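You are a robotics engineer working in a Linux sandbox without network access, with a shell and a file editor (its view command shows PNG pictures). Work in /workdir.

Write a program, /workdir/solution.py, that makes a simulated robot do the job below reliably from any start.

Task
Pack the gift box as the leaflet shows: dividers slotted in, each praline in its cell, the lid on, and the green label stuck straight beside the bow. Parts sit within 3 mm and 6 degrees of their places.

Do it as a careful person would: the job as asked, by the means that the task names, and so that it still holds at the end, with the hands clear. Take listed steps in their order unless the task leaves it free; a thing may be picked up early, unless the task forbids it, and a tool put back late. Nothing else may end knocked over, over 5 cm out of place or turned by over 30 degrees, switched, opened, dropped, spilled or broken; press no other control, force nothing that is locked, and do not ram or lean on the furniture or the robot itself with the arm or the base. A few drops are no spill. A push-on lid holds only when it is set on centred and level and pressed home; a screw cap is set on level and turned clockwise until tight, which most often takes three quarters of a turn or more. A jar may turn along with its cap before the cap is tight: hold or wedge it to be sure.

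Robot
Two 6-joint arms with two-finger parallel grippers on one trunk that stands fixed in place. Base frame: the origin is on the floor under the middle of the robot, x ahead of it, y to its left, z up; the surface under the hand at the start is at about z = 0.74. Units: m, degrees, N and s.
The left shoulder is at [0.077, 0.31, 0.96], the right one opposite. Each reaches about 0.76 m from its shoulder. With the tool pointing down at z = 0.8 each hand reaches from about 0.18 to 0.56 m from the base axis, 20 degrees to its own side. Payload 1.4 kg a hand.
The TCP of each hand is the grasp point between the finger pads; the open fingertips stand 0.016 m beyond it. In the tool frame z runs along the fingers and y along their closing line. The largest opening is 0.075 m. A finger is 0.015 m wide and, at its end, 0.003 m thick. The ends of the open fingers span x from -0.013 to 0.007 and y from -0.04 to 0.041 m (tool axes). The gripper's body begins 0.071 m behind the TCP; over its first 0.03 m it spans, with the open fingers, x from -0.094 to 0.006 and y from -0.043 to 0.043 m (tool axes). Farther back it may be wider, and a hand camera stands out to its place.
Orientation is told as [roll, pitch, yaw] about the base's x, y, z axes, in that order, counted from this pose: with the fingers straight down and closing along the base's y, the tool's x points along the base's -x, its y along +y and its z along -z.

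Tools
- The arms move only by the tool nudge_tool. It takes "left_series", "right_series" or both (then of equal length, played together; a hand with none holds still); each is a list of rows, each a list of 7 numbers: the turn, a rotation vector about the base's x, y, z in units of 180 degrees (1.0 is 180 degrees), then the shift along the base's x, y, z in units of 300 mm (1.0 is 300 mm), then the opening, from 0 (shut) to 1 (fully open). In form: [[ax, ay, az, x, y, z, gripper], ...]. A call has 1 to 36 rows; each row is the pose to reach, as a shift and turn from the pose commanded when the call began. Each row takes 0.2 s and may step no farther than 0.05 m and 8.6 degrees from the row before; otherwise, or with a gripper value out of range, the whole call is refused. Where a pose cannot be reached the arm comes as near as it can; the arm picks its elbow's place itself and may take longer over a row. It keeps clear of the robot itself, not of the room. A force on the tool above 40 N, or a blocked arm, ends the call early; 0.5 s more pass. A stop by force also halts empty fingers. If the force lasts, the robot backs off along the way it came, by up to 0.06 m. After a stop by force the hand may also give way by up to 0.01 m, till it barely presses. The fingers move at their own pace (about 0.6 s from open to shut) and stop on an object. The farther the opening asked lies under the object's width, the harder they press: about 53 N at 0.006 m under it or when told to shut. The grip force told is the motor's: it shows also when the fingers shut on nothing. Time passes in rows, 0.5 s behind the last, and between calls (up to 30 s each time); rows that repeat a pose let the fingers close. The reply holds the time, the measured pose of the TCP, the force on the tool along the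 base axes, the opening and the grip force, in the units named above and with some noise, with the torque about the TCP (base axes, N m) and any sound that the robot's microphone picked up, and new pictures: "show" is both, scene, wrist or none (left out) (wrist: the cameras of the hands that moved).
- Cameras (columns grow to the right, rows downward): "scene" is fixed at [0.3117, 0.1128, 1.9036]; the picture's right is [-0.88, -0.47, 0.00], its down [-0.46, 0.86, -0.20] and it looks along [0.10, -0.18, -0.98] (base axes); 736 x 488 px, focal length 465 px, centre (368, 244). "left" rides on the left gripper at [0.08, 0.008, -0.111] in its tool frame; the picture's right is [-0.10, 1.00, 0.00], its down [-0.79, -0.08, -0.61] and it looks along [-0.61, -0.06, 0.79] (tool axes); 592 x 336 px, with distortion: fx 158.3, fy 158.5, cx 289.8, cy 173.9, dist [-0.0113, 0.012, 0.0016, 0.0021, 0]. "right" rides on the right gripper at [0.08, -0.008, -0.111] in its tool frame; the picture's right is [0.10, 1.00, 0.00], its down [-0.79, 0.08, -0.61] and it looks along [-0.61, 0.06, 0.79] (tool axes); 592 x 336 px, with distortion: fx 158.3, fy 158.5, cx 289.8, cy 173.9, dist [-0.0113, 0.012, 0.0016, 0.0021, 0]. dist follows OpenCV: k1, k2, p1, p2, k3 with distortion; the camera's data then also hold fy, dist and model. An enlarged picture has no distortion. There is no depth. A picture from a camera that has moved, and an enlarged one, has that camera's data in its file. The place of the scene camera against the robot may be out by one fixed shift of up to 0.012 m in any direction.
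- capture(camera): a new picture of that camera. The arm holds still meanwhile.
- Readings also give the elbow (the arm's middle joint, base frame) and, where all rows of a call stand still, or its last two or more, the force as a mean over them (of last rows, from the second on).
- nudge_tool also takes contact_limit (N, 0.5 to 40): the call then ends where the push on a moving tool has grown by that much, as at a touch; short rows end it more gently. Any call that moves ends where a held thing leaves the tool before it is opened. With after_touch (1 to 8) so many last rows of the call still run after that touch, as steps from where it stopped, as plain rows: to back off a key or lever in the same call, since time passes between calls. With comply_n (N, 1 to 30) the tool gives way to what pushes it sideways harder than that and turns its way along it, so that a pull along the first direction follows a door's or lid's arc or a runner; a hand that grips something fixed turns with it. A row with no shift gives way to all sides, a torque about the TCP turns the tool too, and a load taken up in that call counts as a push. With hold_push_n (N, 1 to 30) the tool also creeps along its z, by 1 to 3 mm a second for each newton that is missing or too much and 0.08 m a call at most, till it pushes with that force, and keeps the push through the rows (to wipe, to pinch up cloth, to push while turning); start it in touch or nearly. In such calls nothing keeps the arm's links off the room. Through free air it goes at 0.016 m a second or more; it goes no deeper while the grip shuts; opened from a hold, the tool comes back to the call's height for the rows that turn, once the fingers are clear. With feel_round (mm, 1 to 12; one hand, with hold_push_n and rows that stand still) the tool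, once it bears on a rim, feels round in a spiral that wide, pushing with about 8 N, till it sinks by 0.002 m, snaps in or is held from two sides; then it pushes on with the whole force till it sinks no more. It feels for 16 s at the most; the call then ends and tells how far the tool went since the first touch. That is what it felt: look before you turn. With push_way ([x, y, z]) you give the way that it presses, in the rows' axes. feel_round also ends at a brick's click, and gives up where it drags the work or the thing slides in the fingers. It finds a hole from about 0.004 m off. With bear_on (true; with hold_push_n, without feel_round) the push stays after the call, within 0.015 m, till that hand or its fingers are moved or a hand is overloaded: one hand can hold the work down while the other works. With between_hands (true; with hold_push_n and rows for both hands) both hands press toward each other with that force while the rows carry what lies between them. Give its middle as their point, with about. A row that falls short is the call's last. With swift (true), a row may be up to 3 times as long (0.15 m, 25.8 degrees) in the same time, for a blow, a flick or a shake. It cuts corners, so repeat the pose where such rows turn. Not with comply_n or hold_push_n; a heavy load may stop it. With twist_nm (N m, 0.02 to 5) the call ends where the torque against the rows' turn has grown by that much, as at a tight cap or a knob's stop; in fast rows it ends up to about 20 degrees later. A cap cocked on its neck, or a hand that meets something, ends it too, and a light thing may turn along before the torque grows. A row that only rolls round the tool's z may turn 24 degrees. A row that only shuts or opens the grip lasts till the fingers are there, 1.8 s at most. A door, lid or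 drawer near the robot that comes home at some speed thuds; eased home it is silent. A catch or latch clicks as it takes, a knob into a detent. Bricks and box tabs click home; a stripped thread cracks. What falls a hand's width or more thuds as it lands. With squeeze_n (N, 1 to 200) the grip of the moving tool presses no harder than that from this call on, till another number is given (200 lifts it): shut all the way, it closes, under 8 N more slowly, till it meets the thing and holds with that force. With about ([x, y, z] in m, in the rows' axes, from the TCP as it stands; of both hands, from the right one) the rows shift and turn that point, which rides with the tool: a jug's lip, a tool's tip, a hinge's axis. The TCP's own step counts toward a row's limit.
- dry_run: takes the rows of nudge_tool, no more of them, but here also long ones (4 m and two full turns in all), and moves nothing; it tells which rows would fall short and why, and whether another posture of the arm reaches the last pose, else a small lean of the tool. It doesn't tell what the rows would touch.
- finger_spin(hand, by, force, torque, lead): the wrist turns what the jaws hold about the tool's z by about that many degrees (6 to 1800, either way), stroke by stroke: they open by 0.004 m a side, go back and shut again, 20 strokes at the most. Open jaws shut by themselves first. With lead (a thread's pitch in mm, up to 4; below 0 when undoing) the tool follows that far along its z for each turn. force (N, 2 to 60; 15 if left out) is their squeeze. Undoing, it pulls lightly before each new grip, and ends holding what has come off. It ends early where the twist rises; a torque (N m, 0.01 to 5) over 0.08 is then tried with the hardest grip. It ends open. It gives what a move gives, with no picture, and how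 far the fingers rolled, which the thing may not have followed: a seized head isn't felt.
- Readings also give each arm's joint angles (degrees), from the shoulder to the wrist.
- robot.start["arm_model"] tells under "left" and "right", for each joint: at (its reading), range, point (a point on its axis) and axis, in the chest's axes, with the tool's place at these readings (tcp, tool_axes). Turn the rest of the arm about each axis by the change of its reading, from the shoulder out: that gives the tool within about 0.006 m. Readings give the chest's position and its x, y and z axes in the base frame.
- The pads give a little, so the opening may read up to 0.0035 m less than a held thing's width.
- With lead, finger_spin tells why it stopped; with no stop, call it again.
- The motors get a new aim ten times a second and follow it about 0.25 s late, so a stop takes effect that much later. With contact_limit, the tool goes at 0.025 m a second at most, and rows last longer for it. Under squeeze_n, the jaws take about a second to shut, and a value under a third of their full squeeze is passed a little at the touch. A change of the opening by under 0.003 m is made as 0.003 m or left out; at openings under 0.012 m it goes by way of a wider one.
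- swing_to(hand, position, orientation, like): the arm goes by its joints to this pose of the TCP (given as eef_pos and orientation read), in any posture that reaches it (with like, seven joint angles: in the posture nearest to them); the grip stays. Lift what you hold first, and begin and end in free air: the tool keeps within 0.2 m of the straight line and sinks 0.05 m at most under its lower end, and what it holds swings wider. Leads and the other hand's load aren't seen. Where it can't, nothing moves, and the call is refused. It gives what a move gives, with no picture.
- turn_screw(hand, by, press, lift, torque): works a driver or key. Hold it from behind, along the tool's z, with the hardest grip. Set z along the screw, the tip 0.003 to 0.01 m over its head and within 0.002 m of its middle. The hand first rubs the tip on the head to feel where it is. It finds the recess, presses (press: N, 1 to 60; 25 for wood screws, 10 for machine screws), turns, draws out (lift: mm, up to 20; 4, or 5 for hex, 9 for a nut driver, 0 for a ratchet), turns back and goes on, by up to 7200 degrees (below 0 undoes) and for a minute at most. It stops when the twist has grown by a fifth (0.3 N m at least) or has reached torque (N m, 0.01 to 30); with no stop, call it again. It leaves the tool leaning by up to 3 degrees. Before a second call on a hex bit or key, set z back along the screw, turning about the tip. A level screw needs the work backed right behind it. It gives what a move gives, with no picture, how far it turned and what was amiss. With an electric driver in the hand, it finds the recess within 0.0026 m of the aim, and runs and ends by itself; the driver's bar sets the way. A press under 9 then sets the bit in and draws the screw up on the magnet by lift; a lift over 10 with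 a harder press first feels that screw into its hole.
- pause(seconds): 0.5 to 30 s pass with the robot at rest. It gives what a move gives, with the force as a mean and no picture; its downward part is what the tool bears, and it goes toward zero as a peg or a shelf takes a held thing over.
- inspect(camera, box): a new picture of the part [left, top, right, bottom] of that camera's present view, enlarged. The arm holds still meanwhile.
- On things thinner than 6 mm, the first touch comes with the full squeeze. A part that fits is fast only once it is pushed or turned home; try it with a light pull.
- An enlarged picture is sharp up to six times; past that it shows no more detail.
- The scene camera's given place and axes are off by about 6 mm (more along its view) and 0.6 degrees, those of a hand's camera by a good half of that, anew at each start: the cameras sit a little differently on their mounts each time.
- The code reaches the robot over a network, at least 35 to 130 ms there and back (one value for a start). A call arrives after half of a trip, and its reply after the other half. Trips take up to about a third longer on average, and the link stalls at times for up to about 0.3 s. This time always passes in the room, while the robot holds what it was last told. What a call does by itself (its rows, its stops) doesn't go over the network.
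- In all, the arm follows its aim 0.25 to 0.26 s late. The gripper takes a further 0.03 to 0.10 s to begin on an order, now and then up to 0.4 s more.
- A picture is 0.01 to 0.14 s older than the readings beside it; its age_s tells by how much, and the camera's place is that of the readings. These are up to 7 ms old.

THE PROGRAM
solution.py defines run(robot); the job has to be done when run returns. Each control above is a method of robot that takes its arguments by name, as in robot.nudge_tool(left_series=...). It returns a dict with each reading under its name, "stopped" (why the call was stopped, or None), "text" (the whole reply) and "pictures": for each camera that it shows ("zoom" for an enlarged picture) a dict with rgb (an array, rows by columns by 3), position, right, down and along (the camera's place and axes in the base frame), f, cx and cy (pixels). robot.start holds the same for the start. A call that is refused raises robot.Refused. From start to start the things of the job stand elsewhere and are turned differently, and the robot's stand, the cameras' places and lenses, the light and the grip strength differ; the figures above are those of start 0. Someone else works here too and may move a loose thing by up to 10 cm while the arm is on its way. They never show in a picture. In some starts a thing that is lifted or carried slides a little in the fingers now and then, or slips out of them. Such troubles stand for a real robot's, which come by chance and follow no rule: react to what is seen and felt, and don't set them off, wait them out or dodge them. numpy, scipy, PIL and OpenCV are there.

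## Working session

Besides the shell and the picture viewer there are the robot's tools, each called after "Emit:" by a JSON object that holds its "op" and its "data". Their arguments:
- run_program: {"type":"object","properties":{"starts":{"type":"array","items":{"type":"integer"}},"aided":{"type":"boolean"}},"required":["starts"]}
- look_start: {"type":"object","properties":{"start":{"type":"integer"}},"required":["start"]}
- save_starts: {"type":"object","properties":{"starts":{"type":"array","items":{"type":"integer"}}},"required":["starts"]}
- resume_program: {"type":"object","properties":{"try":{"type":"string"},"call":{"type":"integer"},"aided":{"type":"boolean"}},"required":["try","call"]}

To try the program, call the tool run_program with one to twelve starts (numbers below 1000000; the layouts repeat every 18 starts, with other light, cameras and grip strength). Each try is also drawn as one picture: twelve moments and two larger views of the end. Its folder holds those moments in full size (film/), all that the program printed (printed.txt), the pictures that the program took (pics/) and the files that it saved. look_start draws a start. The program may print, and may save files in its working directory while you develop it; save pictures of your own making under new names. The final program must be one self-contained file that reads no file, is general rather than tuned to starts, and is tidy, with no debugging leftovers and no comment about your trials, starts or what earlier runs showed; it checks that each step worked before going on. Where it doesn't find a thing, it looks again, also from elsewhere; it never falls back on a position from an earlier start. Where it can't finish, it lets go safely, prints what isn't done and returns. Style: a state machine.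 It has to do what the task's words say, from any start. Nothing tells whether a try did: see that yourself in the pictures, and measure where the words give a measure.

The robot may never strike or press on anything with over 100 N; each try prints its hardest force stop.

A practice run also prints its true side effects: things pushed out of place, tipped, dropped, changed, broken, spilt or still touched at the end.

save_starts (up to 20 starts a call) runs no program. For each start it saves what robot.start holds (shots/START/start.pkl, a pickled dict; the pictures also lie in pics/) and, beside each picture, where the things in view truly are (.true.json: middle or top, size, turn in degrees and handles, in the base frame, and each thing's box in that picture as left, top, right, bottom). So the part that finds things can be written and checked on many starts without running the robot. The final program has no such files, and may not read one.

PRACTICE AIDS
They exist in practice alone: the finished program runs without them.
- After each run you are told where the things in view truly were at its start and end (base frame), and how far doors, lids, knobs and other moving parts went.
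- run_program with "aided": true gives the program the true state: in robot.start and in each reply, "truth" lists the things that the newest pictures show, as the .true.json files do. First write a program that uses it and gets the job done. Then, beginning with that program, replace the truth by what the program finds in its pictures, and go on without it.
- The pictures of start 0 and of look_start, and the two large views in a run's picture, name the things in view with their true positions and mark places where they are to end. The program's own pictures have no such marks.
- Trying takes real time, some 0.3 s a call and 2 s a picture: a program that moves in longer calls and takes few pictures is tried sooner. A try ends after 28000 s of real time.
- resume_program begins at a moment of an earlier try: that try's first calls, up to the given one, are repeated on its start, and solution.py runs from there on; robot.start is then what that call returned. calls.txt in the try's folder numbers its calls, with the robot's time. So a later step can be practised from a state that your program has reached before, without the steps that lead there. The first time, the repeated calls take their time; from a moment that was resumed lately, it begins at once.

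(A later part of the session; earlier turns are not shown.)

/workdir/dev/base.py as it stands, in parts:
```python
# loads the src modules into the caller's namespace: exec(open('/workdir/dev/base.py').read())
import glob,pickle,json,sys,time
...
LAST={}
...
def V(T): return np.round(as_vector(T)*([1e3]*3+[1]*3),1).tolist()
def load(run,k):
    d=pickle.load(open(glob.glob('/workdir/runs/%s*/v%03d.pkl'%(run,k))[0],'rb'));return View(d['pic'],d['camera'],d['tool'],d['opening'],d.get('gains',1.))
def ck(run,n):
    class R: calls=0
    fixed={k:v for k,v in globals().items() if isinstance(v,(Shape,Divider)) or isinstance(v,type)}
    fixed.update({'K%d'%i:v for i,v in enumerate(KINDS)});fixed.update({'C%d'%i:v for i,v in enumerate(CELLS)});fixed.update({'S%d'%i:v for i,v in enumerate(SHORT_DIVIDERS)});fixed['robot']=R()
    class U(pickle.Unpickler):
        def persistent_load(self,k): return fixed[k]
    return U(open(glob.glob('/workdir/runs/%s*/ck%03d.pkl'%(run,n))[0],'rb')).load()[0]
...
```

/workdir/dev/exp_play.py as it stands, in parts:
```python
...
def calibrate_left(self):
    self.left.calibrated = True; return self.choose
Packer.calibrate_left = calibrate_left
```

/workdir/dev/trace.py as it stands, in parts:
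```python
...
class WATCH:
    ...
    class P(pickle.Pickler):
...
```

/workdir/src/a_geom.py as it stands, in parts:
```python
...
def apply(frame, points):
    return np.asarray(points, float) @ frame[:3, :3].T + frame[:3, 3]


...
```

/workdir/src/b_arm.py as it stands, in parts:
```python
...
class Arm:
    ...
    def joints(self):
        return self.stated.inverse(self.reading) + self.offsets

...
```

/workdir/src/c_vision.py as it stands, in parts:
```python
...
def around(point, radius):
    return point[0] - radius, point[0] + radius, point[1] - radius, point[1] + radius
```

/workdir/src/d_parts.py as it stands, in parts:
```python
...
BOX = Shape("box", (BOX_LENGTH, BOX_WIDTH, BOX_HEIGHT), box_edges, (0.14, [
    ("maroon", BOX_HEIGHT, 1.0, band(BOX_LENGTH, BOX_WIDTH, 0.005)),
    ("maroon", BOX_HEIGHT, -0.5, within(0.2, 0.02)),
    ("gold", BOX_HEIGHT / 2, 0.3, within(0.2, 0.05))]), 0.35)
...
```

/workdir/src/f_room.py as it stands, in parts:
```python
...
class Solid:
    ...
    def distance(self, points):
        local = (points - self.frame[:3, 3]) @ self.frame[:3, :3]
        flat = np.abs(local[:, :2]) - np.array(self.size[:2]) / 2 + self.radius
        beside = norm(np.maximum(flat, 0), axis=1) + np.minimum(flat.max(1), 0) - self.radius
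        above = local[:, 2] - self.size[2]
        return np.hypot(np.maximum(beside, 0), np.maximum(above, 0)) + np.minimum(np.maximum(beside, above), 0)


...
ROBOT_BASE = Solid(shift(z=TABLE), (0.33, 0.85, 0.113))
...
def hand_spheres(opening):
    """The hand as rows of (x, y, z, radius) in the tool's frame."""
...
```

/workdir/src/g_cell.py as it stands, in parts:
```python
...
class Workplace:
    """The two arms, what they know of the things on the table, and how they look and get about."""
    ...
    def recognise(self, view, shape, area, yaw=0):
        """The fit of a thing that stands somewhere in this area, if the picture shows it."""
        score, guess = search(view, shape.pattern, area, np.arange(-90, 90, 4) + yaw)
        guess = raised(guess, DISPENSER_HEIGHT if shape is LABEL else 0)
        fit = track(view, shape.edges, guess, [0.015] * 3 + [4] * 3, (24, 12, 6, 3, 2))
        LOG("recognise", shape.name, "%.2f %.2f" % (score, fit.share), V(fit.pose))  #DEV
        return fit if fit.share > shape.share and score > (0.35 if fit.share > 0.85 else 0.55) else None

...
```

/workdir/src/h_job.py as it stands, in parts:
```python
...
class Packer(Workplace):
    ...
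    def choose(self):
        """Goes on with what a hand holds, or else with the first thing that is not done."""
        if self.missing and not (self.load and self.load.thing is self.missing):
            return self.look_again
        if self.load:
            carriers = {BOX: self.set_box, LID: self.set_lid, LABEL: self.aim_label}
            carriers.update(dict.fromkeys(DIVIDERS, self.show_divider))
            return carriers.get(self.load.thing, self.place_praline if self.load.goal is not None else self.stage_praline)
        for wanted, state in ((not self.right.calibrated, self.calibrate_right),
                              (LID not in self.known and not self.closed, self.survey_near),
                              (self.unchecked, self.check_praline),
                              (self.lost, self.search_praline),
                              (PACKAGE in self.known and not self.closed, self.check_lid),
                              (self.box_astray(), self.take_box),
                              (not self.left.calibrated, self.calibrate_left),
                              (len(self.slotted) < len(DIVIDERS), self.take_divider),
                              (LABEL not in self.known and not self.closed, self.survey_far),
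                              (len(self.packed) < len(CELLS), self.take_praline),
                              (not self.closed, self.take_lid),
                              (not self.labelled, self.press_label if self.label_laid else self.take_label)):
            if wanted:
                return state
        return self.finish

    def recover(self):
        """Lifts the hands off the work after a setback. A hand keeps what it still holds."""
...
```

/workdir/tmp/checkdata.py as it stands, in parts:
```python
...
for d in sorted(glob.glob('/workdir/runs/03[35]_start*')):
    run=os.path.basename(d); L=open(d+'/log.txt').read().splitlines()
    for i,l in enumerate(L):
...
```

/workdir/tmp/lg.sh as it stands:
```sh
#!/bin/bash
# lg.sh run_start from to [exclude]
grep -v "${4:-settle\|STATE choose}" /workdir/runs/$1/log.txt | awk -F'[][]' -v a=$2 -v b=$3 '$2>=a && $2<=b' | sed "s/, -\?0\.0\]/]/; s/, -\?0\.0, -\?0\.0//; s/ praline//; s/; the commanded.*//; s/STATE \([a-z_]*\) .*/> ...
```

View /workdir/tmp/a.png

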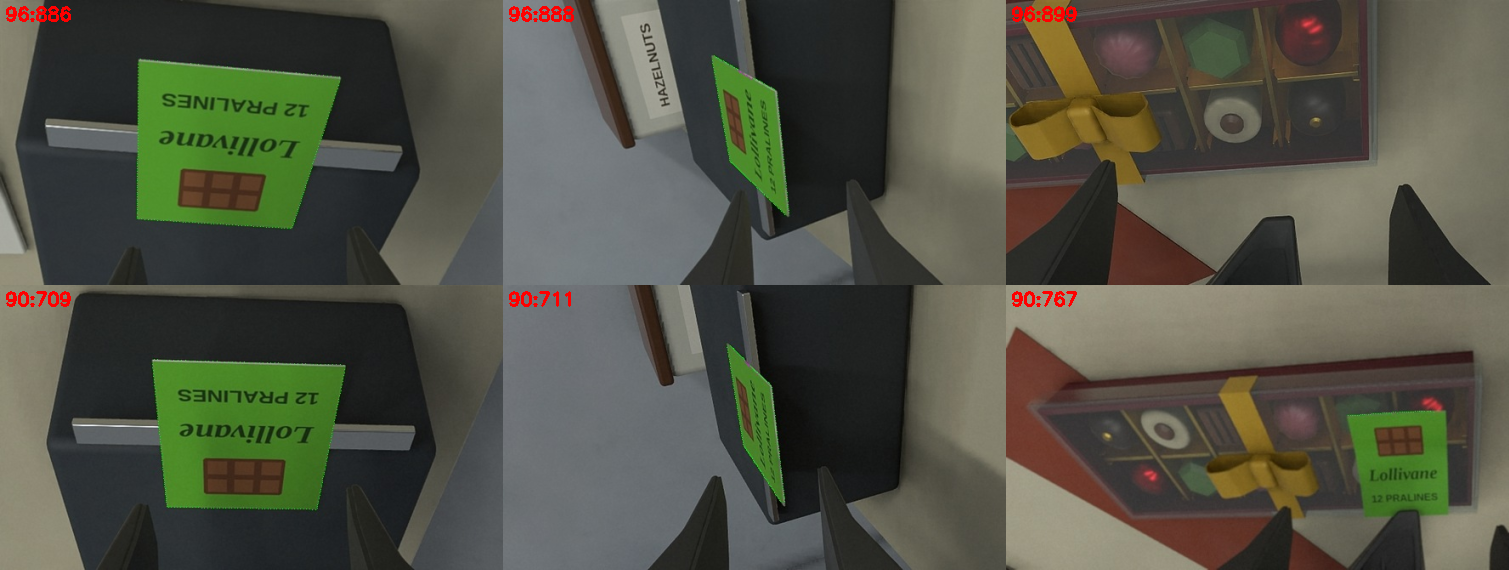

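```bash
cd /workdir; cat > tmp/t7.py <<'EOF'
exec(open('/workdir/dev/base.py').read())
import os
for d in sorted(glob.glob('/workdir/runs/035_start*')):
    run=os.path.basename(d); L=open(d+'/log.txt').read().splitlines()
    for st in ('aim_label','press_label'):
        ns=[int(l[1:l.index(']')]) for l in L if 'STATE '+st in l]
        if ns:
            j=ck(run,ns[0]); a=j.left; print(run[4:],st[:3],a.joints.round(0),a.lead[1],a.lead[-1])
EOF
python3 tmp/t7.py
```

```text
start102 aim [-44.  39. 133. -59.  31.  69.] [0.37 1.49 0.55 0.82 0.64 0.61] [-0.31 -1.42 -1.14 -1.06 -0.66 -0.41]
start102 pre [ 28.  43. 113.   5.  25.  22.] [0.29 1.32 0.48 1.17 0.58 0.72] [-0.56 -1.55 -0.89 -0.62 -1.18 -0.8 ]
start106 aim [-14.  38. 129. -56.  90.  90.] [0.44 1.48 0.55 0.76 0.53 0.7 ] [-0.4  -1.   -1.06 -1.18 -0.52 -0.57]
start106 pre [30. 60. 75. 48. 24. -4.] [0.57 1.57 0.39 0.25 0.94 0.95] [-0.31 -1.76 -0.9  -1.02 -1.18 -0.46]
start107 aim [ -9.  23. 149. -57.  77.  85.] [0.37 1.09 0.49 1.18 0.48 0.6 ] [-0.43 -1.31 -0.92 -1.11 -0.61 -0.5 ]
start107 pre [31. 58. 81. 44. 24. -2.] [0.24 1.4  0.32 0.68 0.9  0.24] [-0.53 -1.96 -0.67 -0.43 -0.99 -0.61]
start90 aim [-21.  33. 141. -63.  70.  82.] [0.57 1.9  0.34 0.55 0.91 0.35] [-0.12 -0.46 -1.42 -0.93 -0.56 -0.74]
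start90 pre [28. 63. 71. 53. 25. -7.] [0.33 2.18 0.3  1.17 0.81 0.24] [-0.57 -0.5  -1.42 -0.25 -1.23 -1.11]
start91 aim [-19.  19. 150. -51.  80.  85.] [0.57 1.   0.86 0.51 0.54 0.7 ] [-0.39 -1.12 -0.48 -1.18 -0.3  -0.43]
start91 pre [ 37.  48. 106.  -7.  28.  37.] [0.51 1.32 1.   0.5  0.67 0.57] [-0.48 -1.92 -0.78 -0.79 -0.89 -0.24]
start96 aim [-25.  15. 156. -48.  64.  74.] [0.57 2.18 0.42 0.35 1.1  1.14] [-0.12 -0.64 -0.91 -1.18 -0.57 -0.24]
start97 aim [-23.  33. 137. -61.  82.  87.] [0.48 1.05 0.77 0.52 0.59 0.49] [-0.51 -1.5  -0.47 -1.18 -0.71 -0.61]
start97 pre [30. 57. 82. 43. 24. -1.] [0.54 1.18 0.69 0.25 0.96 0.59] [-0.48 -2.01 -0.3  -0.65 -1.06 -0.44]
start98 aim [-33.  37. 135. -62.  51.  77.] [0.48 0.98 0.61 1.15 0.92 0.64] [-0.12 -1.49 -0.92 -0.97 -0.62 -0.62]
start98 pre [31. 59. 79. 44. 24. -1.] [0.35 1.52 0.3  0.54 1.01 0.82] [-0.34 -1.74 -0.78 -0.93 -1.23 -0.24]
start99 aim [-44.  20. 152. -50.  48.  68.] [0.49 1.22 0.55 0.7  0.71 0.76] [-0.3  -1.13 -0.51 -1.18 -0.44 -0.27]
start99 pre [31. 52. 93. 32. 25.  4.] [0.56 1.52 0.55 0.25 0.98 0.83] [-0.46 -1.59 -0.73 -0.85 -1.08 -0.47]
```

```bash
cd /workdir; for d in runs/03[235]_start*; do grep -A14 "STATE take_label" $d/log.txt | grep "\] label 0\|settle" | tr -s ' ' | sed 's/\] \[.*//' | awk 'NR==1{printf "%s | ",$0} {l=$0} END{printf "%s | ", l}' | cut -c1-100 | tr '\n' ' '; grep -m1 "label in hand" $d/log.txt | cut -c20-70 | tr '\n' ' '; echo ${d:5}; done | grep label
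```

```text
[657] label 0.90 [-4.0, -1.5, 2.6, 0.5, 0.6, 0.2 | [668] settle [ 0.49 -0.22 1.38 |   0.92 [-0.9, 1.2, -2.3, 0.7, 0.9, 0.7] 032_start47
[706] label 0.56 [-1.3, -3.4, -1.4, 0.3, 0.8, -0.2 | [718] settle [-0.84 -0.94 2.12 |   0.92 [1.7, 1.5, -1.0, 0.5, 1.5, 0.1] 032_start76
[640] label 0.87 [-4.5, -0.2, 3.4, 0.1, 0.5, -0.1 | [652] settle [ 0.65 0.37 -0.35 |   0.84 [-0.0, 4.4, -3.0, 0.0, 1.0, 0.2] 033_start64
[659] label 0.76 [-0.7, -3.0, 0.7, 0.9, 0.9, 0.3 | [671] settle [-2.44 -0.79 -1.72 |   0.90 [0.1, 6.6, 0.2, -0.6, 1.3, 1.4] 033_start68
[724] label 0.80 [-2.9, 1.1, 4.2, 0.3, 1.0, 0.1 | [734] settle [-0.55 1.35 -1.26 |   0.91 [-3.8, 0.1, 0.1, 0.5, 0.6, 1.5] 033_start74
[721] label 0.71 [-5.3, -2.3, -0.6, 0.3, 0.9, 0.2 | [732] settle [0.6 0.26 0.17 |   0.93 [3.1, 1.0, -2.1, -0.2, 1.4, -0.4] 035_start102
[727] label 0.76 [-1.8, 1.5, -0.3, 0.8, 0.7, 0.1 | [739] settle [-1.65 -0.01 1.53 |   0.90 [0.3, -1.6, -1.7, -0.3, 1.1, 0.9] 035_start106
[622] label 0.89 [-4.1, -4.3, 3.6, -0.3, 0.7, -0.0 | [633] settle [ 0.22 -0.37 -0.53 |   0.91 [-0.7, 6.4, -2.8, 1.0, 0.5, 0.8] 035_start107
[711] label 0.89 [-4.0, -2.1, -1.0, -0.5, 0.4, -0.2 | [723] settle [3.38 0.81 1.97 |   0.93 [8.8, 4.0, 1.9, 0.6, 0.5, -0.2] 035_start90
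[878] label 0.90 [-4.3, -1.5, 0.9, 0.2, 1.0, 0.2 | [888] settle [-0.03 0.52 0.43 |   0.91 [2.2, 0.1, -3.2, 1.0, 1.3, 0.6] 035_start91
[888] label 0.89 [-1.3, -4.2, -0.6, 0.1, 1.7, 0.6 | [892] settle [ 3.12 -1.08 4.93 |   0.00 [0.0, 0.0, 0.0, 0.0, 0.0, 0.0] 035_start96
[725] label 0.77 [-4.0, 0.1, 2.1, 1.0, 0.7, -0.0 | [736] settle [-0.09 -0.9 -0.1  |   0.91 [-1.8, -1.9, -0.9, -0.0, 0.5, 0.5] 035_start97
[619] label 0.79 [-4.0, -4.1, 1.0, 0.3, 0.3, -0.0 | [631] settle [ 1.22 -1.41 0.98 |   0.92 [3.1, 3.8, -2.1, -0.4, 1.5, -0.3] 035_start98
[683] label 0.82 [-0.7, -5.4, 2.0, 0.6, 1.8, 0.1 | [694] settle [-0.59 -0.59 1.4  |   0.90 [-3.3, -3.0, -6.9, 0.2, 1.1, 0.2] 035_start99
```

```bash
cd /workdir; grep -h "calibrated" runs/03[35]_start*/log.txt | sed 's/ calibrated//' | awk '{print $2, $NF}' | tr '\n' ';'; echo; W=150 tmp/lg.sh 035_start99 0 110 "STATE choose\|settle" | head -60
```

```text
right 1.5;left 1.8;right 3.1;left 6.9;left 2.2;right 1.4;left 3.1;right 1.5;left 1.4;right 1.0;left 2.2;right 0.9;left 3.0;right 1.0;left 2.5;right 1.9;left 3.1;right 1.2;left 2.8;right 1.3;left 1.0;right 1.1;left 1.3;right 1.0;left 2.5;right 1.7;left 1.6;right 1.6;left 2.4;right 1.4;left 1.2;right 2.0;left 2.4;right 1.2;left 2.7;right 1.5;left 2.0;right 0.7;left 1.6;right 6.7;right 4.6;right 4.8;right 3.7;left 2.9;
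[0] >start
[2] >calibrate_right
[7] mount 1.00 [0.6, 0.2, -4.3, 0.1, 0.0, 0.1]
[9] recognise box 1.15 0.57 [481.7, -104.7, 746.7, 5.8, -0.2, -88.8]
[11] recognise box 1.21 0.56 [480.1, -109.1, 746.4, 5.7, -0.2, -89.0]
[13] recognise box 1.12 0.54 [477.3, -111.6, 758.1, 5.2, -0.5, -88.6]
[15] recognise box 0.87 0.42 [476.7, -107.8, 752.7, 1.3, -0.0, -88.9]
[17] recognise box 1.07 0.45 [479.4, -100.3, 757.3, 5.8, -1.0, -88.8]
[19] recognise box 1.23 0.57 [480.3, -109.5, 746.4, 5.5, -0.5, -89.1]
[19] calibrated right [-0.    0.26  0.69  3.64  1.22 -0.98] [467.3, -116.8, 740.0, -88.3] 6.7
[19] SETBACK the looks at the box do not agree
[19] >recover
[21] >calibrate_right
[26] mount 1.00 [-0.0, 0.0, -0.0]
[28] recognise box 1.20 0.55 [467.4, -115.4, 739.6, 0.5, 0.2, -87.9]
[30] recognise box 1.17 0.49 [460.8, -116.0, 742.9, 0.7, -6.2, -92.4]
[32] recognise box 0.94 0.51 [467.0, -115.9, 740.7, 0.3, -0.0, -88.1]
[34] recognise box 1.22 0.46 [461.4, -120.7, 746.3, -1.4, -0.6, -89.7]
[36] recognise box 1.21 0.56 [467.1, -116.5, 739.8, 0.3, 0.1, -88.2]
[36] calibrated right [ 0.54 -0.2  -0.13  5.17  1.3  -0.14] [466.4, -117.1, 740.0, -88.5] 4.6
[36] SETBACK the looks at the box do not agree
[36] >recover
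[38] >calibrate_right
[43] mount 1.00 [0.0, 0.0, 0.0]
[45] recognise box 1.23 0.56 [467.1, -116.7, 739.0, 0.3, 0.4, -88.3]
[47] recognise box 1.15 0.48 [461.8, -116.0, 740.8, 0.4, -5.5, -92.7]
[49] recognise box 0.96 0.48 [466.1, -116.8, 740.5, -0.1, 0.0, -88.3]
[51] recognise box 1.17 0.46 [462.3, -121.0, 743.8, -1.6, -0.0, -89.8]
[53] recognise box 1.26 0.56 [467.0, -116.9, 739.3, 0.0, 0.2, -88.5]
[53] calibrated right [ 0.35 -0.31 -0.13  5.3   1.35 -0.1 ] [465.8, -117.4, 740.0, -88.7] 4.8
[53] SETBACK the looks at the box do not agree
[53] >recover
[55] >calibrate_right
[60] mount 1.00 [0.0, 0.0, 0.0]
[62] recognise box 1.24 0.55 [466.5, -116.6, 739.4, 0.3, 0.4, -88.4]
[64] recognise box 1.16 0.48 [461.4, -116.0, 740.5, 0.5, -5.7, -92.8]
[66] recognise box 0.97 0.48 [465.1, -116.7, 740.6, -0.1, 0.0, -88.5]
[68] recognise box 1.17 0.46 [454.1, -125.4, 748.8, -1.8, -3.2, -92.9]
[70] recognise box 1.26 0.58 [466.6, -117.3, 739.9, 0.0, 0.2, -88.7]
[70] calibrated right [ 0.78 -0.72 -0.49  6.27  1.29  0.69] [464.8, -117.6, 740.0, -89.1] 3.7
[70] >survey_near
[72] recognise rack 0.80 0.99 [470.2, -422.4, 738.8, -0.1, 0.4, -10.1]
[78] recognise lid 0.92 0.97 [603.3, -97.2, 740.0, 0.1, 0.4, -82.7]
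[78] >take_box
[80] measure box 0.65 [465.4, -116.7, 746.0, -1.4, -2.7, -90.4]
[80] recognise box 0.66 0.54 [465.9, -86.6, 744.2, -1.0, -3.3, -90.4]
[82] measure box 0.70 [465.2, -117.9, 746.9, -1.7, -3.3, -90.5]
[88] pinch 0.0023
[88] >set_box
[90] measure box 0.71 [353.8, -148.4, 745.7, -1.3, 1.4, 150.2]
[90] recognise box 0.54 0.69 [357.4, -151.1, 744.8, -0.3, 0.9, 149.7]
[92] opened 0.0023 0.0163
[94] measure box 0.56 [353.8, -147.0, 740.9, 1.4, 1.9, 151.0]
[94] >calibrate_left
[100] mount 1.00 [-6.8, 3.5, 8.7, -0.1, -0.0]
[102] recognise box 0.86 0.56 [343.7, -176.2, 749.7, -1.7, 8.4, 154.6]
[104] recognise box 0.79 0.69 [342.1, -176.3, 755.5, 0.5, 7.1, 153.0]
[106] recognise box 0.71 0.60 [344.5, -172.9, 754.8, -0.9, 6.0, 154.4]
[108] recognise box 0.85 0.28 [351.1, -187.9, 747.2, -5.7, -2.7, 156.0]
[110] recognise box 0.79 0.68 [340.4, -174.1, 753.6, -0.9, 6.5, 154.0]
```

```bash
cd /workdir; cat > tmp/t8.py <<'EOF'
exec(open('/workdir/dev/base.py').read())
import os,re
W=Workplace.__new__(Workplace); rows=[]
def LOG(*a): LAST['log']=a
for d in sorted(glob.glob('/workdir/runs/035_start*')):
    run=os.path.basename(d); L=[l for l in open(d+'/log.txt').read().splitlines() if 'recognise box' in l][:11]; s=''
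    for l in L:
        k=int(l[1:l.index(']')]); sc,sh=map(float,l.split()[3:5]); P=np.array(eval(l[l.index(' [')+1:]))
        W.recognise(load(run,k),BOX,around(P[:3]/1e3,.12),-89 if abs(P[5]+89)<60 else 150); a=LAST['log']; n=list(map(float,a[2].split())); rows.append((sc,sh,*n))
        if norm(np.array(a[3][:3])-P[:3])>2.5 or n[1]<.5: print(run,k,sc,sh,P,'->',a[2],a[3])
rows=np.array(rows); print(np.percentile(rows,[0,10,50],axis=0))
EOF
python3 tmp/t8.py
```

```text
035_start102 15 0.82 0.52 [400.7 -82.3 747.    1.6  -2.2  77.6] -> 0.81 0.75 [400.2, -81.6, 742.6, 1.7, -4.5, 77.3]
035_start90 53 0.51 0.47 [ 358.8 -145.6  716.9    1.8   -2.4  148.1] -> 0.51 0.57 [357.1, -142.6, 720.0, 2.2, -4.5, 147.6]
035_start91 17 1.1 0.49 [ 466.6 -172.7  734.7    1.7   -0.3   79.1] -> 1.09 0.78 [470.4, -165.7, 732.4, 0.6, 0.9, 77.6]
035_start91 51 0.7 0.59 [ 335.1 -231.5  758.7   -1.2    8.7  160.9] -> 0.74 0.59 [341.1, -234.7, 756.7, 1.2, 8.6, 160.2]
035_start95 74 0.51 0.66 [ 331.2 -116.3  738.     0.9    4.   140.2] -> 0.52 0.70 [333.4, -117.6, 739.1, 1.1, 3.1, 140.2]
035_start96 13 1.2 0.54 [ 464.7 -139.7  751.6   -0.3   -1.   -90.9] -> 1.21 0.74 [469.9, -142.5, 747.0, 2.6, 1.2, -87.5]
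035_start96 29 0.72 0.56 [ 462.4 -146.   743.2   -1.3   -2.8  -87.9] -> 0.71 0.68 [464.1, -148.0, 739.9, 0.1, 0.2, -86.6]
035_start96 54 0.74 0.33 [ 397.  -219.5  752.5   -3.1    1.   150.6] -> 0.74 0.59 [363.4, -187.3, 765.6, -4.1, 5.8, 151.4]
035_start99 15 0.87 0.42 [ 476.7 -107.8  752.7    1.3   -0.   -88.9] -> 0.85 0.62 [478.7, -106.5, 746.4, 5.8, -0.0, -88.7]
035_start99 17 1.07 0.45 [ 479.4 -100.3  757.3    5.8   -1.   -88.8] -> 1.06 0.64 [477.5, -105.9, 758.6, 5.6, -0.6, -88.6]
035_start99 30 1.17 0.49 [ 460.8 -116.   742.9    0.7   -6.2  -92.4] -> 1.15 0.78 [467.3, -117.0, 739.8, 0.1, -0.1, -88.1]
035_start99 34 1.22 0.46 [ 461.4 -120.7  746.3   -1.4   -0.6  -89.7] -> 1.20 0.66 [469.1, -116.2, 739.0, 0.6, 0.2, -87.8]
[[0.51 0.33 0.49 0.57]
 [0.78 0.52 0.76 0.62]
 [0.96 0.66 0.94 0.77]]
```

```bash
cd /workdir; cat > tmp/t9.py <<'EOF'
exec(open('/workdir/dev/base.py').read())
import os
for n in (413,432,451,470):
    j=ck('035_start95',n); a=j.right
    for T in (a.pose,a.reading):
        S=hand_spheres(.023); P=apply(T,S[:,:3]); c=ROBOT_BASE.distance(P)-S[:,3]; k=c.argmin(); print(n,V(T),(c[k]*1e3).round(1),S[k],P[k]*1e3)
EOF
python3 tmp/t9.py; grep -l "robot's body" runs/03*/log.txt; grep -h "robot's body" runs/03[0-4]*/log.txt | head -5 | cut -c1-200; grep -B6 -m1 "robot's body" runs/035_start95/log.txt | cut -c1-200
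```

```text
413 [240.3, -68.8, 792.3, -69.1, 151.4, 8.3] 15.3 [ 0.09  0.   -0.12  0.02] [ 164.12 -155.7   887.31]
413 [235.1, -56.6, 797.0, -67.1, 145.3, 11.0] 6.4 [ 0.09  0.   -0.12  0.02] [ 152.15 -150.83  878.4 ]
432 [241.0, -71.2, 791.7, -69.1, 152.2, 8.5] 15.9 [ 0.09  0.   -0.12  0.02] [ 165.7  -157.54  887.91]
432 [236.1, -59.2, 796.1, -67.1, 146.1, 11.1] 6.8 [ 0.09  0.   -0.12  0.02] [ 153.86 -152.89  878.83]
451 [239.3, -70.7, 791.7, -69.6, 152.0, 8.7] 15.9 [ 0.09  0.   -0.12  0.02] [ 164.78 -157.71  887.92]
451 [234.3, -58.6, 796.1, -67.7, 145.9, 11.3] 6.8 [ 0.09  0.   -0.12  0.02] [ 152.88 -153.    878.83]
470 [238.5, -75.0, 791.4, -69.4, 152.3, 8.1] 16.2 [ 0.09  0.   -0.12  0.02] [ 163.53 -160.9   888.21]
470 [233.6, -62.9, 795.6, -67.4, 146.2, 10.7] 7.0 [ 0.09  0.   -0.12  0.02] [ 151.65 -156.27  878.97]
runs/032_start41/log.txt
runs/033_start59/log.txt
runs/033_start63/log.txt
runs/035_start95/log.txt
[71] TEXT left hand out of reach, approached as far as the arm can: row 21 (row 21: the arm would meet the robot's body; short by 0.013 m and 1.0 degrees)
[100] TEXT left hand out of reach, approached as far as the arm can: row 23 (row 23: the arm would meet the robot's body; short by 0.006 m and 0.0 degrees)
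[128] TEXT left hand out of reach, approached as far as the arm can: row 23 (row 23: the arm would meet the robot's body; short by 0.007 m and 0.0 degrees)
[161] TEXT left hand out of reach, approached as far as the arm can: row 23 (row 23: the arm would meet the robot's body; short by 0.007 m and 0.0 degrees)
[191] TEXT left hand out of reach, approached as far as the arm can: row 23 (row 23: the arm would meet the robot's body; short by 0.005 m and 0.0 degrees)
[29] STATE recover 101.0 284
[31] STATE choose 107.6 288
[31] STATE look_again 107.6 288
[33] recognise box 1.07 0.79 [302.7, -17.1, 740.0, -0.1, 0.4, -49.6]
[33] STATE choose 112.9 321
[33] STATE take_box 112.9 321
[34] TEXT right hand out of reach, approached as far as the arm can: row 15 (row 15: the arm would meet the robot's body; short by 0.006 m and 3.0 degrees)
```

```bash
cd /workdir; for s in 90 96 98 91; do echo == $s; grep "TEXT\|STOPPED" runs/035_start$s/log.txt | cut -c1-170 | head -8; done; cat > tmp/t7.py <<'EOF'
exec(open('/workdir/dev/base.py').read())
import os
for run in ('035_start90','035_start96','035_start107'):
    L=open('/workdir/runs/'+run+'/log.txt').read().splitlines()
    ns=[int(l[1:l.index(']')]) for l in L if 'STATE stage_praline' in l or 'STATE take_label' in l or 'STATE survey_far' in l or 'STATE calibrate_left' in l]
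    for n in ns:
        j=ck(run,n); a=j.left; print(run[4:],n,a.slack,(a.lead[1]-a.lead[-1])/2, 'R',j.right.slack)
EOF
python3 tmp/t7.py
```

```text
== 90
[507] STOPPED stopped in row 14 (right hand): the held thing left the tool; the commanded pose is now the measured one
[507] TEXT stopped in row 14 (right hand): the held thing left the tool; the commanded pose is now the measured one
[621] STOPPED stopped in row 1 (right hand): the held thing left the tool; the commanded pose is now the measured one
[621] TEXT stopped in row 1 (right hand): the held thing left the tool; the commanded pose is now the measured one
[638] STOPPED stopped in row 19 (right hand): the held thing left the tool; the commanded pose is now the measured one
[638] TEXT stopped in row 19 (right hand): the held thing left the tool; the commanded pose is now the measured one
== 96
[319] STOPPED stopped in row 4 (right hand): the held thing left the tool; the commanded pose is now the measured one
[319] TEXT stopped in row 4 (right hand): the held thing left the tool; the commanded pose is now the measured one
[381] STOPPED stopped in row 4 (right hand): the held thing left the tool; the commanded pose is now the measured one
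[381] TEXT stopped in row 4 (right hand): the held thing left the tool; the commanded pose is now the measured one
[689] STOPPED stopped in row 1 (right hand): the held thing left the tool; the commanded pose is now the measured one
[689] TEXT stopped in row 1 (right hand): the held thing left the tool; the commanded pose is now the measured one
== 98
== 91
start90 39 [0. 0. 0. 0. 0. 0.] [0.3  1.15 0.75 0.62 0.65 0.6 ] R [ 0.07 -0.14 -0.2  -0.06 -0.17  0.03]
start90 224 [-0.01 -0.21 -0.15 -0.07  0.    0.  ] [0.44 0.67 0.88 0.86 0.26 0.24] R [ 0.04 -0.14 -0.22  0.06  0.02 -0.05]
start90 241 [-0.07 -0.15 -0.35  0.15  0.02  0.01] [0.28 1.02 0.98 0.76 0.58 0.39] R [ 0.05 -0.03 -0.26  0.03 -0.01  0.03]
start90 271 [-0.12 -0.03 -0.31  0.1  -0.03 -0.09] [0.28 1.02 0.75 0.72 0.37 0.35] R [-0.02 -0.01 -0.26  0.05 -0.06  0.04]
start90 306 [-0.13 -0.09 -0.2   0.02 -0.03  0.  ] [0.25 0.96 0.83 0.57 0.29 0.24] R [-0.07  0.16 -0.38  0.02 -0.03  0.  ]
start90 348 [ 0.    0.2  -0.23  0.06  0.16  0.1 ] [0.38 1.25 0.62 0.31 0.42 0.34] R [-0.02 -0.05 -0.27  0.01 -0.01 -0.04]
start90 378 [ 0.02  0.21 -0.1   0.02  0.01  0.06] [0.39 1.19 0.6  0.66 0.32 0.3 ] R [-0.07  0.01 -0.16  0.14 -0.02 -0.15]
start90 408 [ 0.02  0.28 -0.32  0.24  0.14 -0.01] [0.33 1.46 0.64 0.74 0.54 0.41] R [-0.08  0.02 -0.39  0.15 -0.   -0.15]
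start90 439 [ 0.15 -0.09 -0.02 -0.02 -0.06 -0.05] [0.27 1.06 0.61 0.76 0.49 0.43] R [-0.02 -0.06 -0.44  0.01  0.    0.05]
start90 469 [ 0.    0.1  -0.1   0.07  0.2  -0.02] [0.17 1.31 0.84 0.45 0.5  0.26] R [ 0.04  0.08 -0.25 -0.03  0.11  0.12]
start90 496 [ 0.03  0.18 -0.3  -0.04  0.18 -0.01] [0.15 1.22 0.9  0.54 0.5  0.25] R [ 0.01  0.07 -0.2  -0.04  0.1   0.09]
start90 543 [-0.13  0.56 -0.5   0.12 -0.08 -0.22] [0.25 1.49 0.8  0.46 0.53 0.46] R [ 0.04  0.11 -0.27  0.03 -0.    0.13]
start90 572 [-0.05  0.7  -0.56  0.23 -0.04 -0.38] [0.19 1.43 0.86 0.55 0.49 0.62] R [-0.02  0.15 -0.42  0.11  0.03  0.  ]
start90 637 [ 0.    0.86 -0.48  0.15 -0.18 -0.26] [0.12 1.32 0.95 0.77 0.54 0.5 ] R [-0.05  0.   -0.27  0.35  0.04  0.02]
start90 658 [-0.1   0.81 -0.56  0.11 -0.17 -0.33] [0.22 1.38 0.86 0.61 0.65 0.57] R [-0.05  0.07 -0.02  0.01 -0.01 -0.09]
start90 704 [ 0.    0.84 -0.46 -0.13 -0.19 -0.27] [0.12 1.3  0.97 0.46 0.67 0.51] R [-0.03 -0.06 -0.12 -0.02 -0.1  -0.09]
start96 40 [0. 0. 0. 0. 0. 0.] [0.3  1.15 0.75 0.62 0.65 0.6 ] R [ 0.15 -0.12 -0.11  0.08  0.12  0.11]
start96 237 [ 0.11 -0.11 -0.31  0.06  0.    0.  ] [0.46 0.62 1.04 0.84 0.26 0.24] R [ 0.12  0.   -0.36  0.27  0.02  0.02]
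start96 254 [ 0.05 -0.01 -0.31 -0.05  0.05  0.07] [0.35 1.03 0.87 0.78 0.33 0.39] R [ 0.11  0.13 -0.4   0.19 -0.05  0.02]
start96 286 [ 0.08 -0.05 -0.24 -0.06 -0.01  0.12] [0.33 1.11 0.82 0.73 0.27 0.36] R [-0.15  0.27 -0.47  0.24  0.02 -0.2 ]
start96 419 [ 0.01  0.33 -0.55  0.32 -0.32  0.  ] [0.32 1.48 0.87 0.57 0.58 0.46] R [ 0.18  0.13 -0.3   0.15  0.18  0.18]
start96 450 [-0.05  0.04 -0.45  0.19 -0.34  0.04] [0.31 1.53 0.75 0.64 0.6  0.38] R [ 0.05  0.38 -0.37  0.11  0.02  0.13]
start96 479 [ 0.11  0.19 -0.4   0.03 -0.29 -0.08] [0.3  1.59 0.75 0.9  0.55 0.33] R [ 0.07 -0.06 -0.37  0.06 -0.03  0.14]
start96 523 [ 0.07  0.27 -0.4   0.07 -0.41 -0.11] [0.37 1.5  0.92 1.05 0.68 0.53] R [-0.05 -0.05 -0.32  0.08 -0.06  0.  ]
start96 572 [ 0.02 -0.18 -0.23 -0.1  -0.34 -0.02] [0.28 1.51 0.61 0.81 0.75 0.64] R [-0.04 -0.09 -0.28  0.09 -0.06  0.04]
start96 603 [-0.02  0.14 -0.19 -0.14 -0.31 -0.07] [0.33 1.51 0.56 0.66 0.57 0.43] R [ 0.03  0.05 -0.26 -0.02  0.02  0.02]
start96 636 [ 0.12  0.26 -0.34  0.13 -0.29 -0.01] [0.24 1.76 0.64 0.38 0.55 0.56] R [ 0.02  0.07 -0.2   0.01 -0.06 -0.  ]
start96 776 [ 0.1   0.46 -0.54  0.22 -0.35  0.27] [0.22 1.72 0.84 0.46 0.61 0.6 ] R [-0.13  0.04 -0.17  0.08  0.22 -0.07]
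start96 806 [ 0.13  0.57 -0.56  0.26 -0.29  0.45] [0.25 1.52 0.86 0.51 0.55 0.69] R [-0.18 -0.01 -0.1   0.03 -0.   -0.06]
start96 839 [ 0.02  0.51 -0.56  0.1  -0.28  0.43] [0.14 1.67 0.86 0.62 0.59 0.67] R [-0.02 -0.03 -0.19  0.19  0.   -0.  ]
start96 881 [ 0.01  0.61 -0.5   0.04 -0.3   0.45] [0.13 1.49 0.8  0.81 0.56 0.69] R [-0.03 -0.21  0.03 -0.03 -0.01 -0.  ]
start107 38 [0. 0. 0. 0. 0. 0.] [0.3  1.15 0.75 0.62 0.65 0.6 ] R [ 0.05 -0.21 -0.17  0.01 -0.11  0.12]
start107 217 [ 0.05  0.1  -0.28 -0.14  0.    0.  ] [0.32 0.62 0.97 0.94 0.26 0.24] R [ 0.22 -0.17 -0.34  0.35  0.08  0.04]
start107 235 [ 0.11 -0.07 -0.35 -0.06 -0.02 -0.02] [0.27 1.24 1.08 0.84 0.56 0.49] R [ 0.21 -0.08 -0.37  0.31  0.04  0.07]
start107 268 [-0.03  0.01 -0.29 -0.12 -0.03 -0.09] [0.39 1.16 0.88 0.79 0.57 0.47] R [ 0.07 -0.11 -0.28  0.14  0.08  0.07]
start107 299 [-0.09  0.16 -0.27 -0.1  -0.04  0.09] [0.33 1.31 0.91 0.77 0.57 0.6 ] R [ 0.12 -0.09 -0.52  0.19 -0.02  0.19]
start107 329 [-0.    0.1  -0.24 -0.01 -0.07  0.08] [0.28 1.12 0.84 0.94 0.44 0.61] R [ 0.06  0.37 -0.56  0.34  0.05 -0.02]
start107 360 [-0.14  0.19 -0.2   0.07 -0.12  0.02] [0.26 1.46 0.63 0.72 0.68 0.65] R [ 0.09  0.07 -0.53  0.3   0.03  0.18]
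start107 390 [ 0.11  0.05 -0.16  0.03  0.22  0.15] [0.34 1.4  0.65 0.75 0.65 0.67] R [ 0.03 -0.01 -0.5   0.26 -0.07  0.03]
start107 420 [ 0.02 -0.04 -0.19 -0.    0.09  0.05] [0.5  0.96 0.78 0.77 0.58 0.54] R [-0.15  0.04 -0.42  0.16 -0.09 -0.05]
start107 453 [ 0.05  0.37 -0.39  0.19  0.13 -0.12] [0.41 1.26 0.82 0.8  0.52 0.39] R [-0.03  0.16 -0.35  0.31 -0.04 -0.08]
start107 481 [-0.11  0.46 -0.13  0.16  0.18 -0.07] [0.46 1.27 0.68 0.9  0.55 0.38] R [-0.17  0.09 -0.38  0.28 -0.1  -0.03]
start107 512 [-0.12  0.33 -0.26  0.14  0.27 -0.13] [0.25 1.26 0.56 0.72 0.58 0.43] R [-0.01  0.18 -0.51  0.27 -0.01  0.04]
start107 542 [ 0.05  0.25 -0.1  -0.14  0.24 -0.06] [0.37 1.28 0.59 0.81 0.59 0.61] R [ 0.05  0.18 -0.46  0.28 -0.09 -0.1 ]
start107 572 [-0.06  0.25 -0.33 -0.19  0.1  -0.09] [0.44 1.1  0.74 0.98 0.53 0.55] R [-0.11  0.23 -0.56  0.21 -0.03 -0.11]
start107 615 [-0.06  0.25 -0.33 -0.19  0.1  -0.09] [0.44 1.1  0.74 0.98 0.53 0.55] R [-0.06  0.35 -0.54  0.29 -0.03 -0.08]
```

```bash
cd /workdir
cat tmp/closeviews.py; cat tmp/tilt1.py; cat src/a_geom.py | grep -A4 "^def " | grep -v "^--" | head -90
```

```text
# collects first close views of unmoved pralines: (run,k,kind index,logged pose,share,truth)
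exec(open('/workdir/dev/base.py').read())
import re,os
T=pickle.load(open('/workdir/tmp/truth_pralines.pkl','rb')); out=[]
for d in sorted(glob.glob('/workdir/runs/03[0235]_start*')):
    run=os.path.basename(d); s=int(run.split('start')[1])%18; L=open(d+'/log.txt').read(); touched=set(); last=None
    for l in L.splitlines():
        m=re.match(r'\[(\d+)\] praline (\w+) \w+ \d+ ([\d.]+) (\[.*\])',l)
        if m:
            p=eval(m.group(4)); ki=[k.name.split()[0] for k in KINDS].index(m.group(2))
            c=[t for t in T[s] if t['name'].startswith(m.group(2)) and norm(np.array(t['centre'][:2])*1e3-p[:2])<22]
            last=tuple(c[0]['centre']) if c else None
            if c and last not in touched and os.path.exists(d+'/v%03d.pkl'%int(m.group(1))): out.append((run,int(m.group(1)),ki,p,float(m.group(3)),c[0]))
        if re.match(r'\[\d+\] (take |raked)',l) and last: touched.add(last)
pickle.dump(out,open('/workdir/tmp/closeviews.pkl','wb')); print(len(out),sum(o[5]['tilt']>5 for o in out))
for ki in range(6):
    u=[o for o in out if o[2]==ki and o[5]['tilt']<5]; t=[o for o in out if o[2]==ki and o[5]['tilt']>=5]
    f=lambda q:np.percentile([o[4] for o in q],[0,10,50,90]).round(2) if q else ''
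    g=lambda q:np.percentile([o[3][2]-o[5]['foot_top_z'][0]*1e3 for o in q],[0,10,50,90,100]).round(1) if q else ''
    print(KINDS[ki].name,len(u),f(u),g(u),'| tilted',len(t),f(t),g(t))
exec(open('/workdir/dev/base.py').read())
O=pickle.load(open('/workdir/tmp/closeviews.pkl','rb'))
def tilt(T): return np.degrees(np.arccos(T[2,2]))
seen=set()
for run,k,ki,p,sh,t in O:
    key=(run,tuple(t['centre']))
    if t['tilt']<5 or key in seen: continue
    seen.add(key); kind=KINDS[ki]; v=load(run,k); t0=time.time()
    P=np.array(p[:3])/1e3; ray=P+UP*.011-v.camera[:3,3]; P=P+ray*(.741-P[2])/ray[2]
    yaws=np.arange(0,kind.flats or 1,15); ys=15 if kind.flats else .1
    a=kind.fit(v,pose(P,UP*p[5]),(.015,.015,.008,15,15,ys),yaws)
    fs=[kind.fit(v,pose(P+UP*.011)@rot_z(d)@rot_y(18)@rot_z(p[5]-d)@shift(z=-.011),(.015,.015,.008,6,6,ys),yaws) for d in range(0,360,60)]
    b=max(fs,key=lambda f:f.share); ex=t['centre'][2]*1e3
    s=lambda f:'%.2f t%2.0f d%4.0f z%5.1f'%(f.share,tilt(f.pose),heading(f.pose[:3,2]),apply(f.pose,(0,0,t['size'][2]/2 if 0 else .0105))[2]*1e3-ex)
    print(run[-3:],k,kind.name[:5],'t%d'%t['tilt'],'old %.2f z%5.1f'%(sh,p[2]+10.5-ex),'| free',s(a),'| multi',s(b),'| %.1fs'%(time.time()-t0))
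def pose(position=(0, 0, 0), turn=(0, 0, 0)):
    """A pose from its position and its rotation vector."""
    angle = math.hypot(*turn)
    x, y, z = (float(part) / (angle or 1) for part in turn)
    c, s = math.cos(math.radians(angle)), math.sin(math.radians(angle))
def rotation_vector(frame):
    return np.degrees(cv2.Rodrigues(np.ascontiguousarray(frame[:3, :3]))[0].ravel())


def shift(x=0.0, y=0.0, z=0.0):
    return pose((x, y, z))


def rot_x(angle):
    return pose(turn=(angle, 0, 0))


def rot_y(angle):
    return pose(turn=(0, angle, 0))


def rot_z(angle):
    return pose(turn=(0, 0, angle))


def at(position, frame):
    """The frame's orientation at another position."""
    moved = frame.copy()
    moved[:3, 3] = position
    return moved
def apply(frame, points):
    return np.asarray(points, float) @ frame[:3, :3].T + frame[:3, 3]


def heading(vector):
    return math.degrees(math.atan2(vector[1], vector[0]))


def yaw_of(frame):
    return heading(frame[:3, 0])


def wrap(angle, period=360.0):
    return (angle + period / 2) % period - period / 2


def unit(vector):
    return vector / (norm(vector, axis=-1, keepdims=True) + 1e-12)


def gap(a, b):
    """Distance and angle between two poses."""
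    return norm(a[:3, 3] - b[:3, 3]), norm(rotation_vector(b @ inv(a)))


def blend(a, b, share):
    turned = pose(turn=share * rotation_vector(b @ inv(a))) @ a
    return at(a[:3, 3] + share * (b[:3, 3] - a[:3, 3]), turned)


def ramp(value, low, high):
    return np.clip((value - low) / (high - low), 0, 1)


class Setback(Exception):
```

```bash
cd /workdir; W=140 tmp/lg.sh 035_start105 487 600 "STATE choose\|measure box\|settle\|recognise\|STATE rec\|TEXT" | head -70; W=140 tmp/lg.sh 035_start105 730 800 "STATE choose\|measure box\|settle\|recognise\|STATE rec\|TEXT" | head -12; cat dev/drop.py dev/exp_drop1.py
```

```text
[489] dark dome 1 0.55 [485.1, 71.4, 740.9, 0.0, -0.1]
[489] take left fetch_grip 0.00 [-2.8, 1.4, 24.0, 39.2, 160.6, -5.2]
[494] pinch 0.0256
[494] >stage_praline
[494] stage [310.0, 30.0, 740.0, -18.7]
[495] STOPPED stopped in row 5 (left hand): the held thing left the tool
[495] SETBACK stopped in row 5 (left hand): the held thing left the tool
[498] >search_praline
[502] stray dark dome 0.63 [-96.8, 19.4, 1.5, -3.3, 8.6, -152.7] 0
[505] >take_praline
[507] red dome 1 0.94 [536.7, 224.4, 741.0, -0.1, -0.0]
[507] take left fetch_grip 0.00 [-3.1, 0.4, 24.0, 11.8, 164.6, -1.5]
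[512] pinch 0.023
[512] >stage_praline
[512] stage [310.0, 30.0, 740.0, -37.9]
[515] opened 0.023 0.044
[516] >take_praline
[519] red dome 1 0.98 [311.6, 32.3, 739.7, -38.3]
[519] take right packing_grip 0.01 [-0.0, -3.1, 29.0, -119.3, 119.3, 15.7]
[523] pinch 0.0227
[523] >place_praline
[526] in hand 0.74 [-0.1, 0.1, -0.1, -1.1, -0.0]
[527] release [0.8, 1.0, 4.9, 0.1, 0.1, -0.2] 
[528] opened 0.0228 0.0279
[529] >check_praline
[532] check red dome 0.62 [-0.9, 0.8, -0.0] 
[532] >take_praline
[535] dark dome 1 0.46 [478.5, 20.5, 744.5]
[537] SETBACK the dark dome is not where it was
[539] >take_praline
[542] dark dome 1 0.52 [481.2, 15.2, 748.2, 0.1, 0.1]
[542] take right fetch_grip 0.04 [-2.5, -1.9, 24.0, -52.3, 157.1, 6.9]
[547] pinch 0.0
[547] SETBACK the fingers missed the
[550] >take_praline
[552] dark dome 1 0.51 [496.8, 19.6, 750.7]
[554] dark dome 1 0.50 [501.4, 23.5, 746.4, 0.1, 0.0]
[554] take right fetch_grip 0.01 [-2.5, -1.9, 24.0, -52.2, 157.2, 6.9]
[559] pinch 0.0207
[559] >stage_praline
[559] stage [310.0, 30.0, 740.0, 16.3]
[562] opened 0.0207 0.0437
[563] >take_praline
[565] dark dome 1 0.61 [323.1, 45.3, 725.2, 0.3, 0.2, 16.2]
[567] dark dome 1 0.56 [320.7, 41.0, 728.4, 0.2, 0.1, 16.2]
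[567] take right packing_grip 0.05 [-2.7, -1.6, 29.0, -42.8, 159.8, 5.6]
[572] pinch 0.02
[572] >place_praline
[575] in hand 0.20 [-0.1, -0.3, -0.1]
[582] release [1.9, -0.1, 3.1, 0.0, 0.1] 
[583] opened 0.02 0.028
[584] >check_praline
[587] check dark dome 0.29 [0.4, -3.9, 0.0] 
[587] SETBACK the dark dome is not in its cell
[589] >search_praline
[592] stray dark dome 0.38 [-96.3, 17.2, 3.3, 0.4, 2.5, -153.2] 0
[732] check green pistachio 0.67 [-1.1, -0.2, -0.1, -0.5] 
[732] >take_praline
[732] SETBACK there is no way to reach a
[734] >take_praline
[734] SETBACK there is no way to reach a
[736] >take_praline
[736] SETBACK there is no way to reach a
[738] >take_praline
[738] SETBACK there is no way to reach a
[740] >take_praline
[740] SETBACK there is no way to reach a
[742] >take_praline
# dev only: lets things fall on purpose, to exercise the recovery code. DROPS = {(state, visit): (share of the path, least rows)}
_send = Arm.send
def send(self, commands, **options):
    key = (DEV.get('state'), DEV.get('visits', {}).get(DEV.get('state')))
    if key in DROPS and self.grip == 0 and len(commands) >= DROPS[key][1]:
        share = DROPS.pop(key)[0]; k = int((len(commands) - 3) * share); width = self.opening
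        poses = commands[:k + 3]; rows = []
        for i, p in enumerate(poses):
            rows.append([*rotation_vector(p @ inv(self.command)) / 180, *(p[:3, 3] - self.command[:3, 3]) / 0.3, 0. if i < k else min(1, (width + .012) / .075)])
        try:
            self.readings.update(self.robot.nudge_tool(**{self.name + '_series': np.array(rows).tolist()}))
        except self.robot.Refused as e:
            LOG('DROP refused', e); return _send(self, commands, **options)
        self.command = poses[-1]
        _send(self, [self.command])
        LOG('DROP', key, V(self.pose)); SCENE(None, self.pose[:3, 3] * (1, 1, 0) + UP * .75, .3)
        raise Setback('dropped on purpose')
    return _send(self, commands, **options)
Arm.send = send
DROPS = {('place_praline', 2): (.55, 12), ('place_praline', 5): (.7, 12), ('place_praline', 9): (.8, 12), ('place_praline', 13): (.65, 12), ('stage_praline', 4): (.5, 10)}
```

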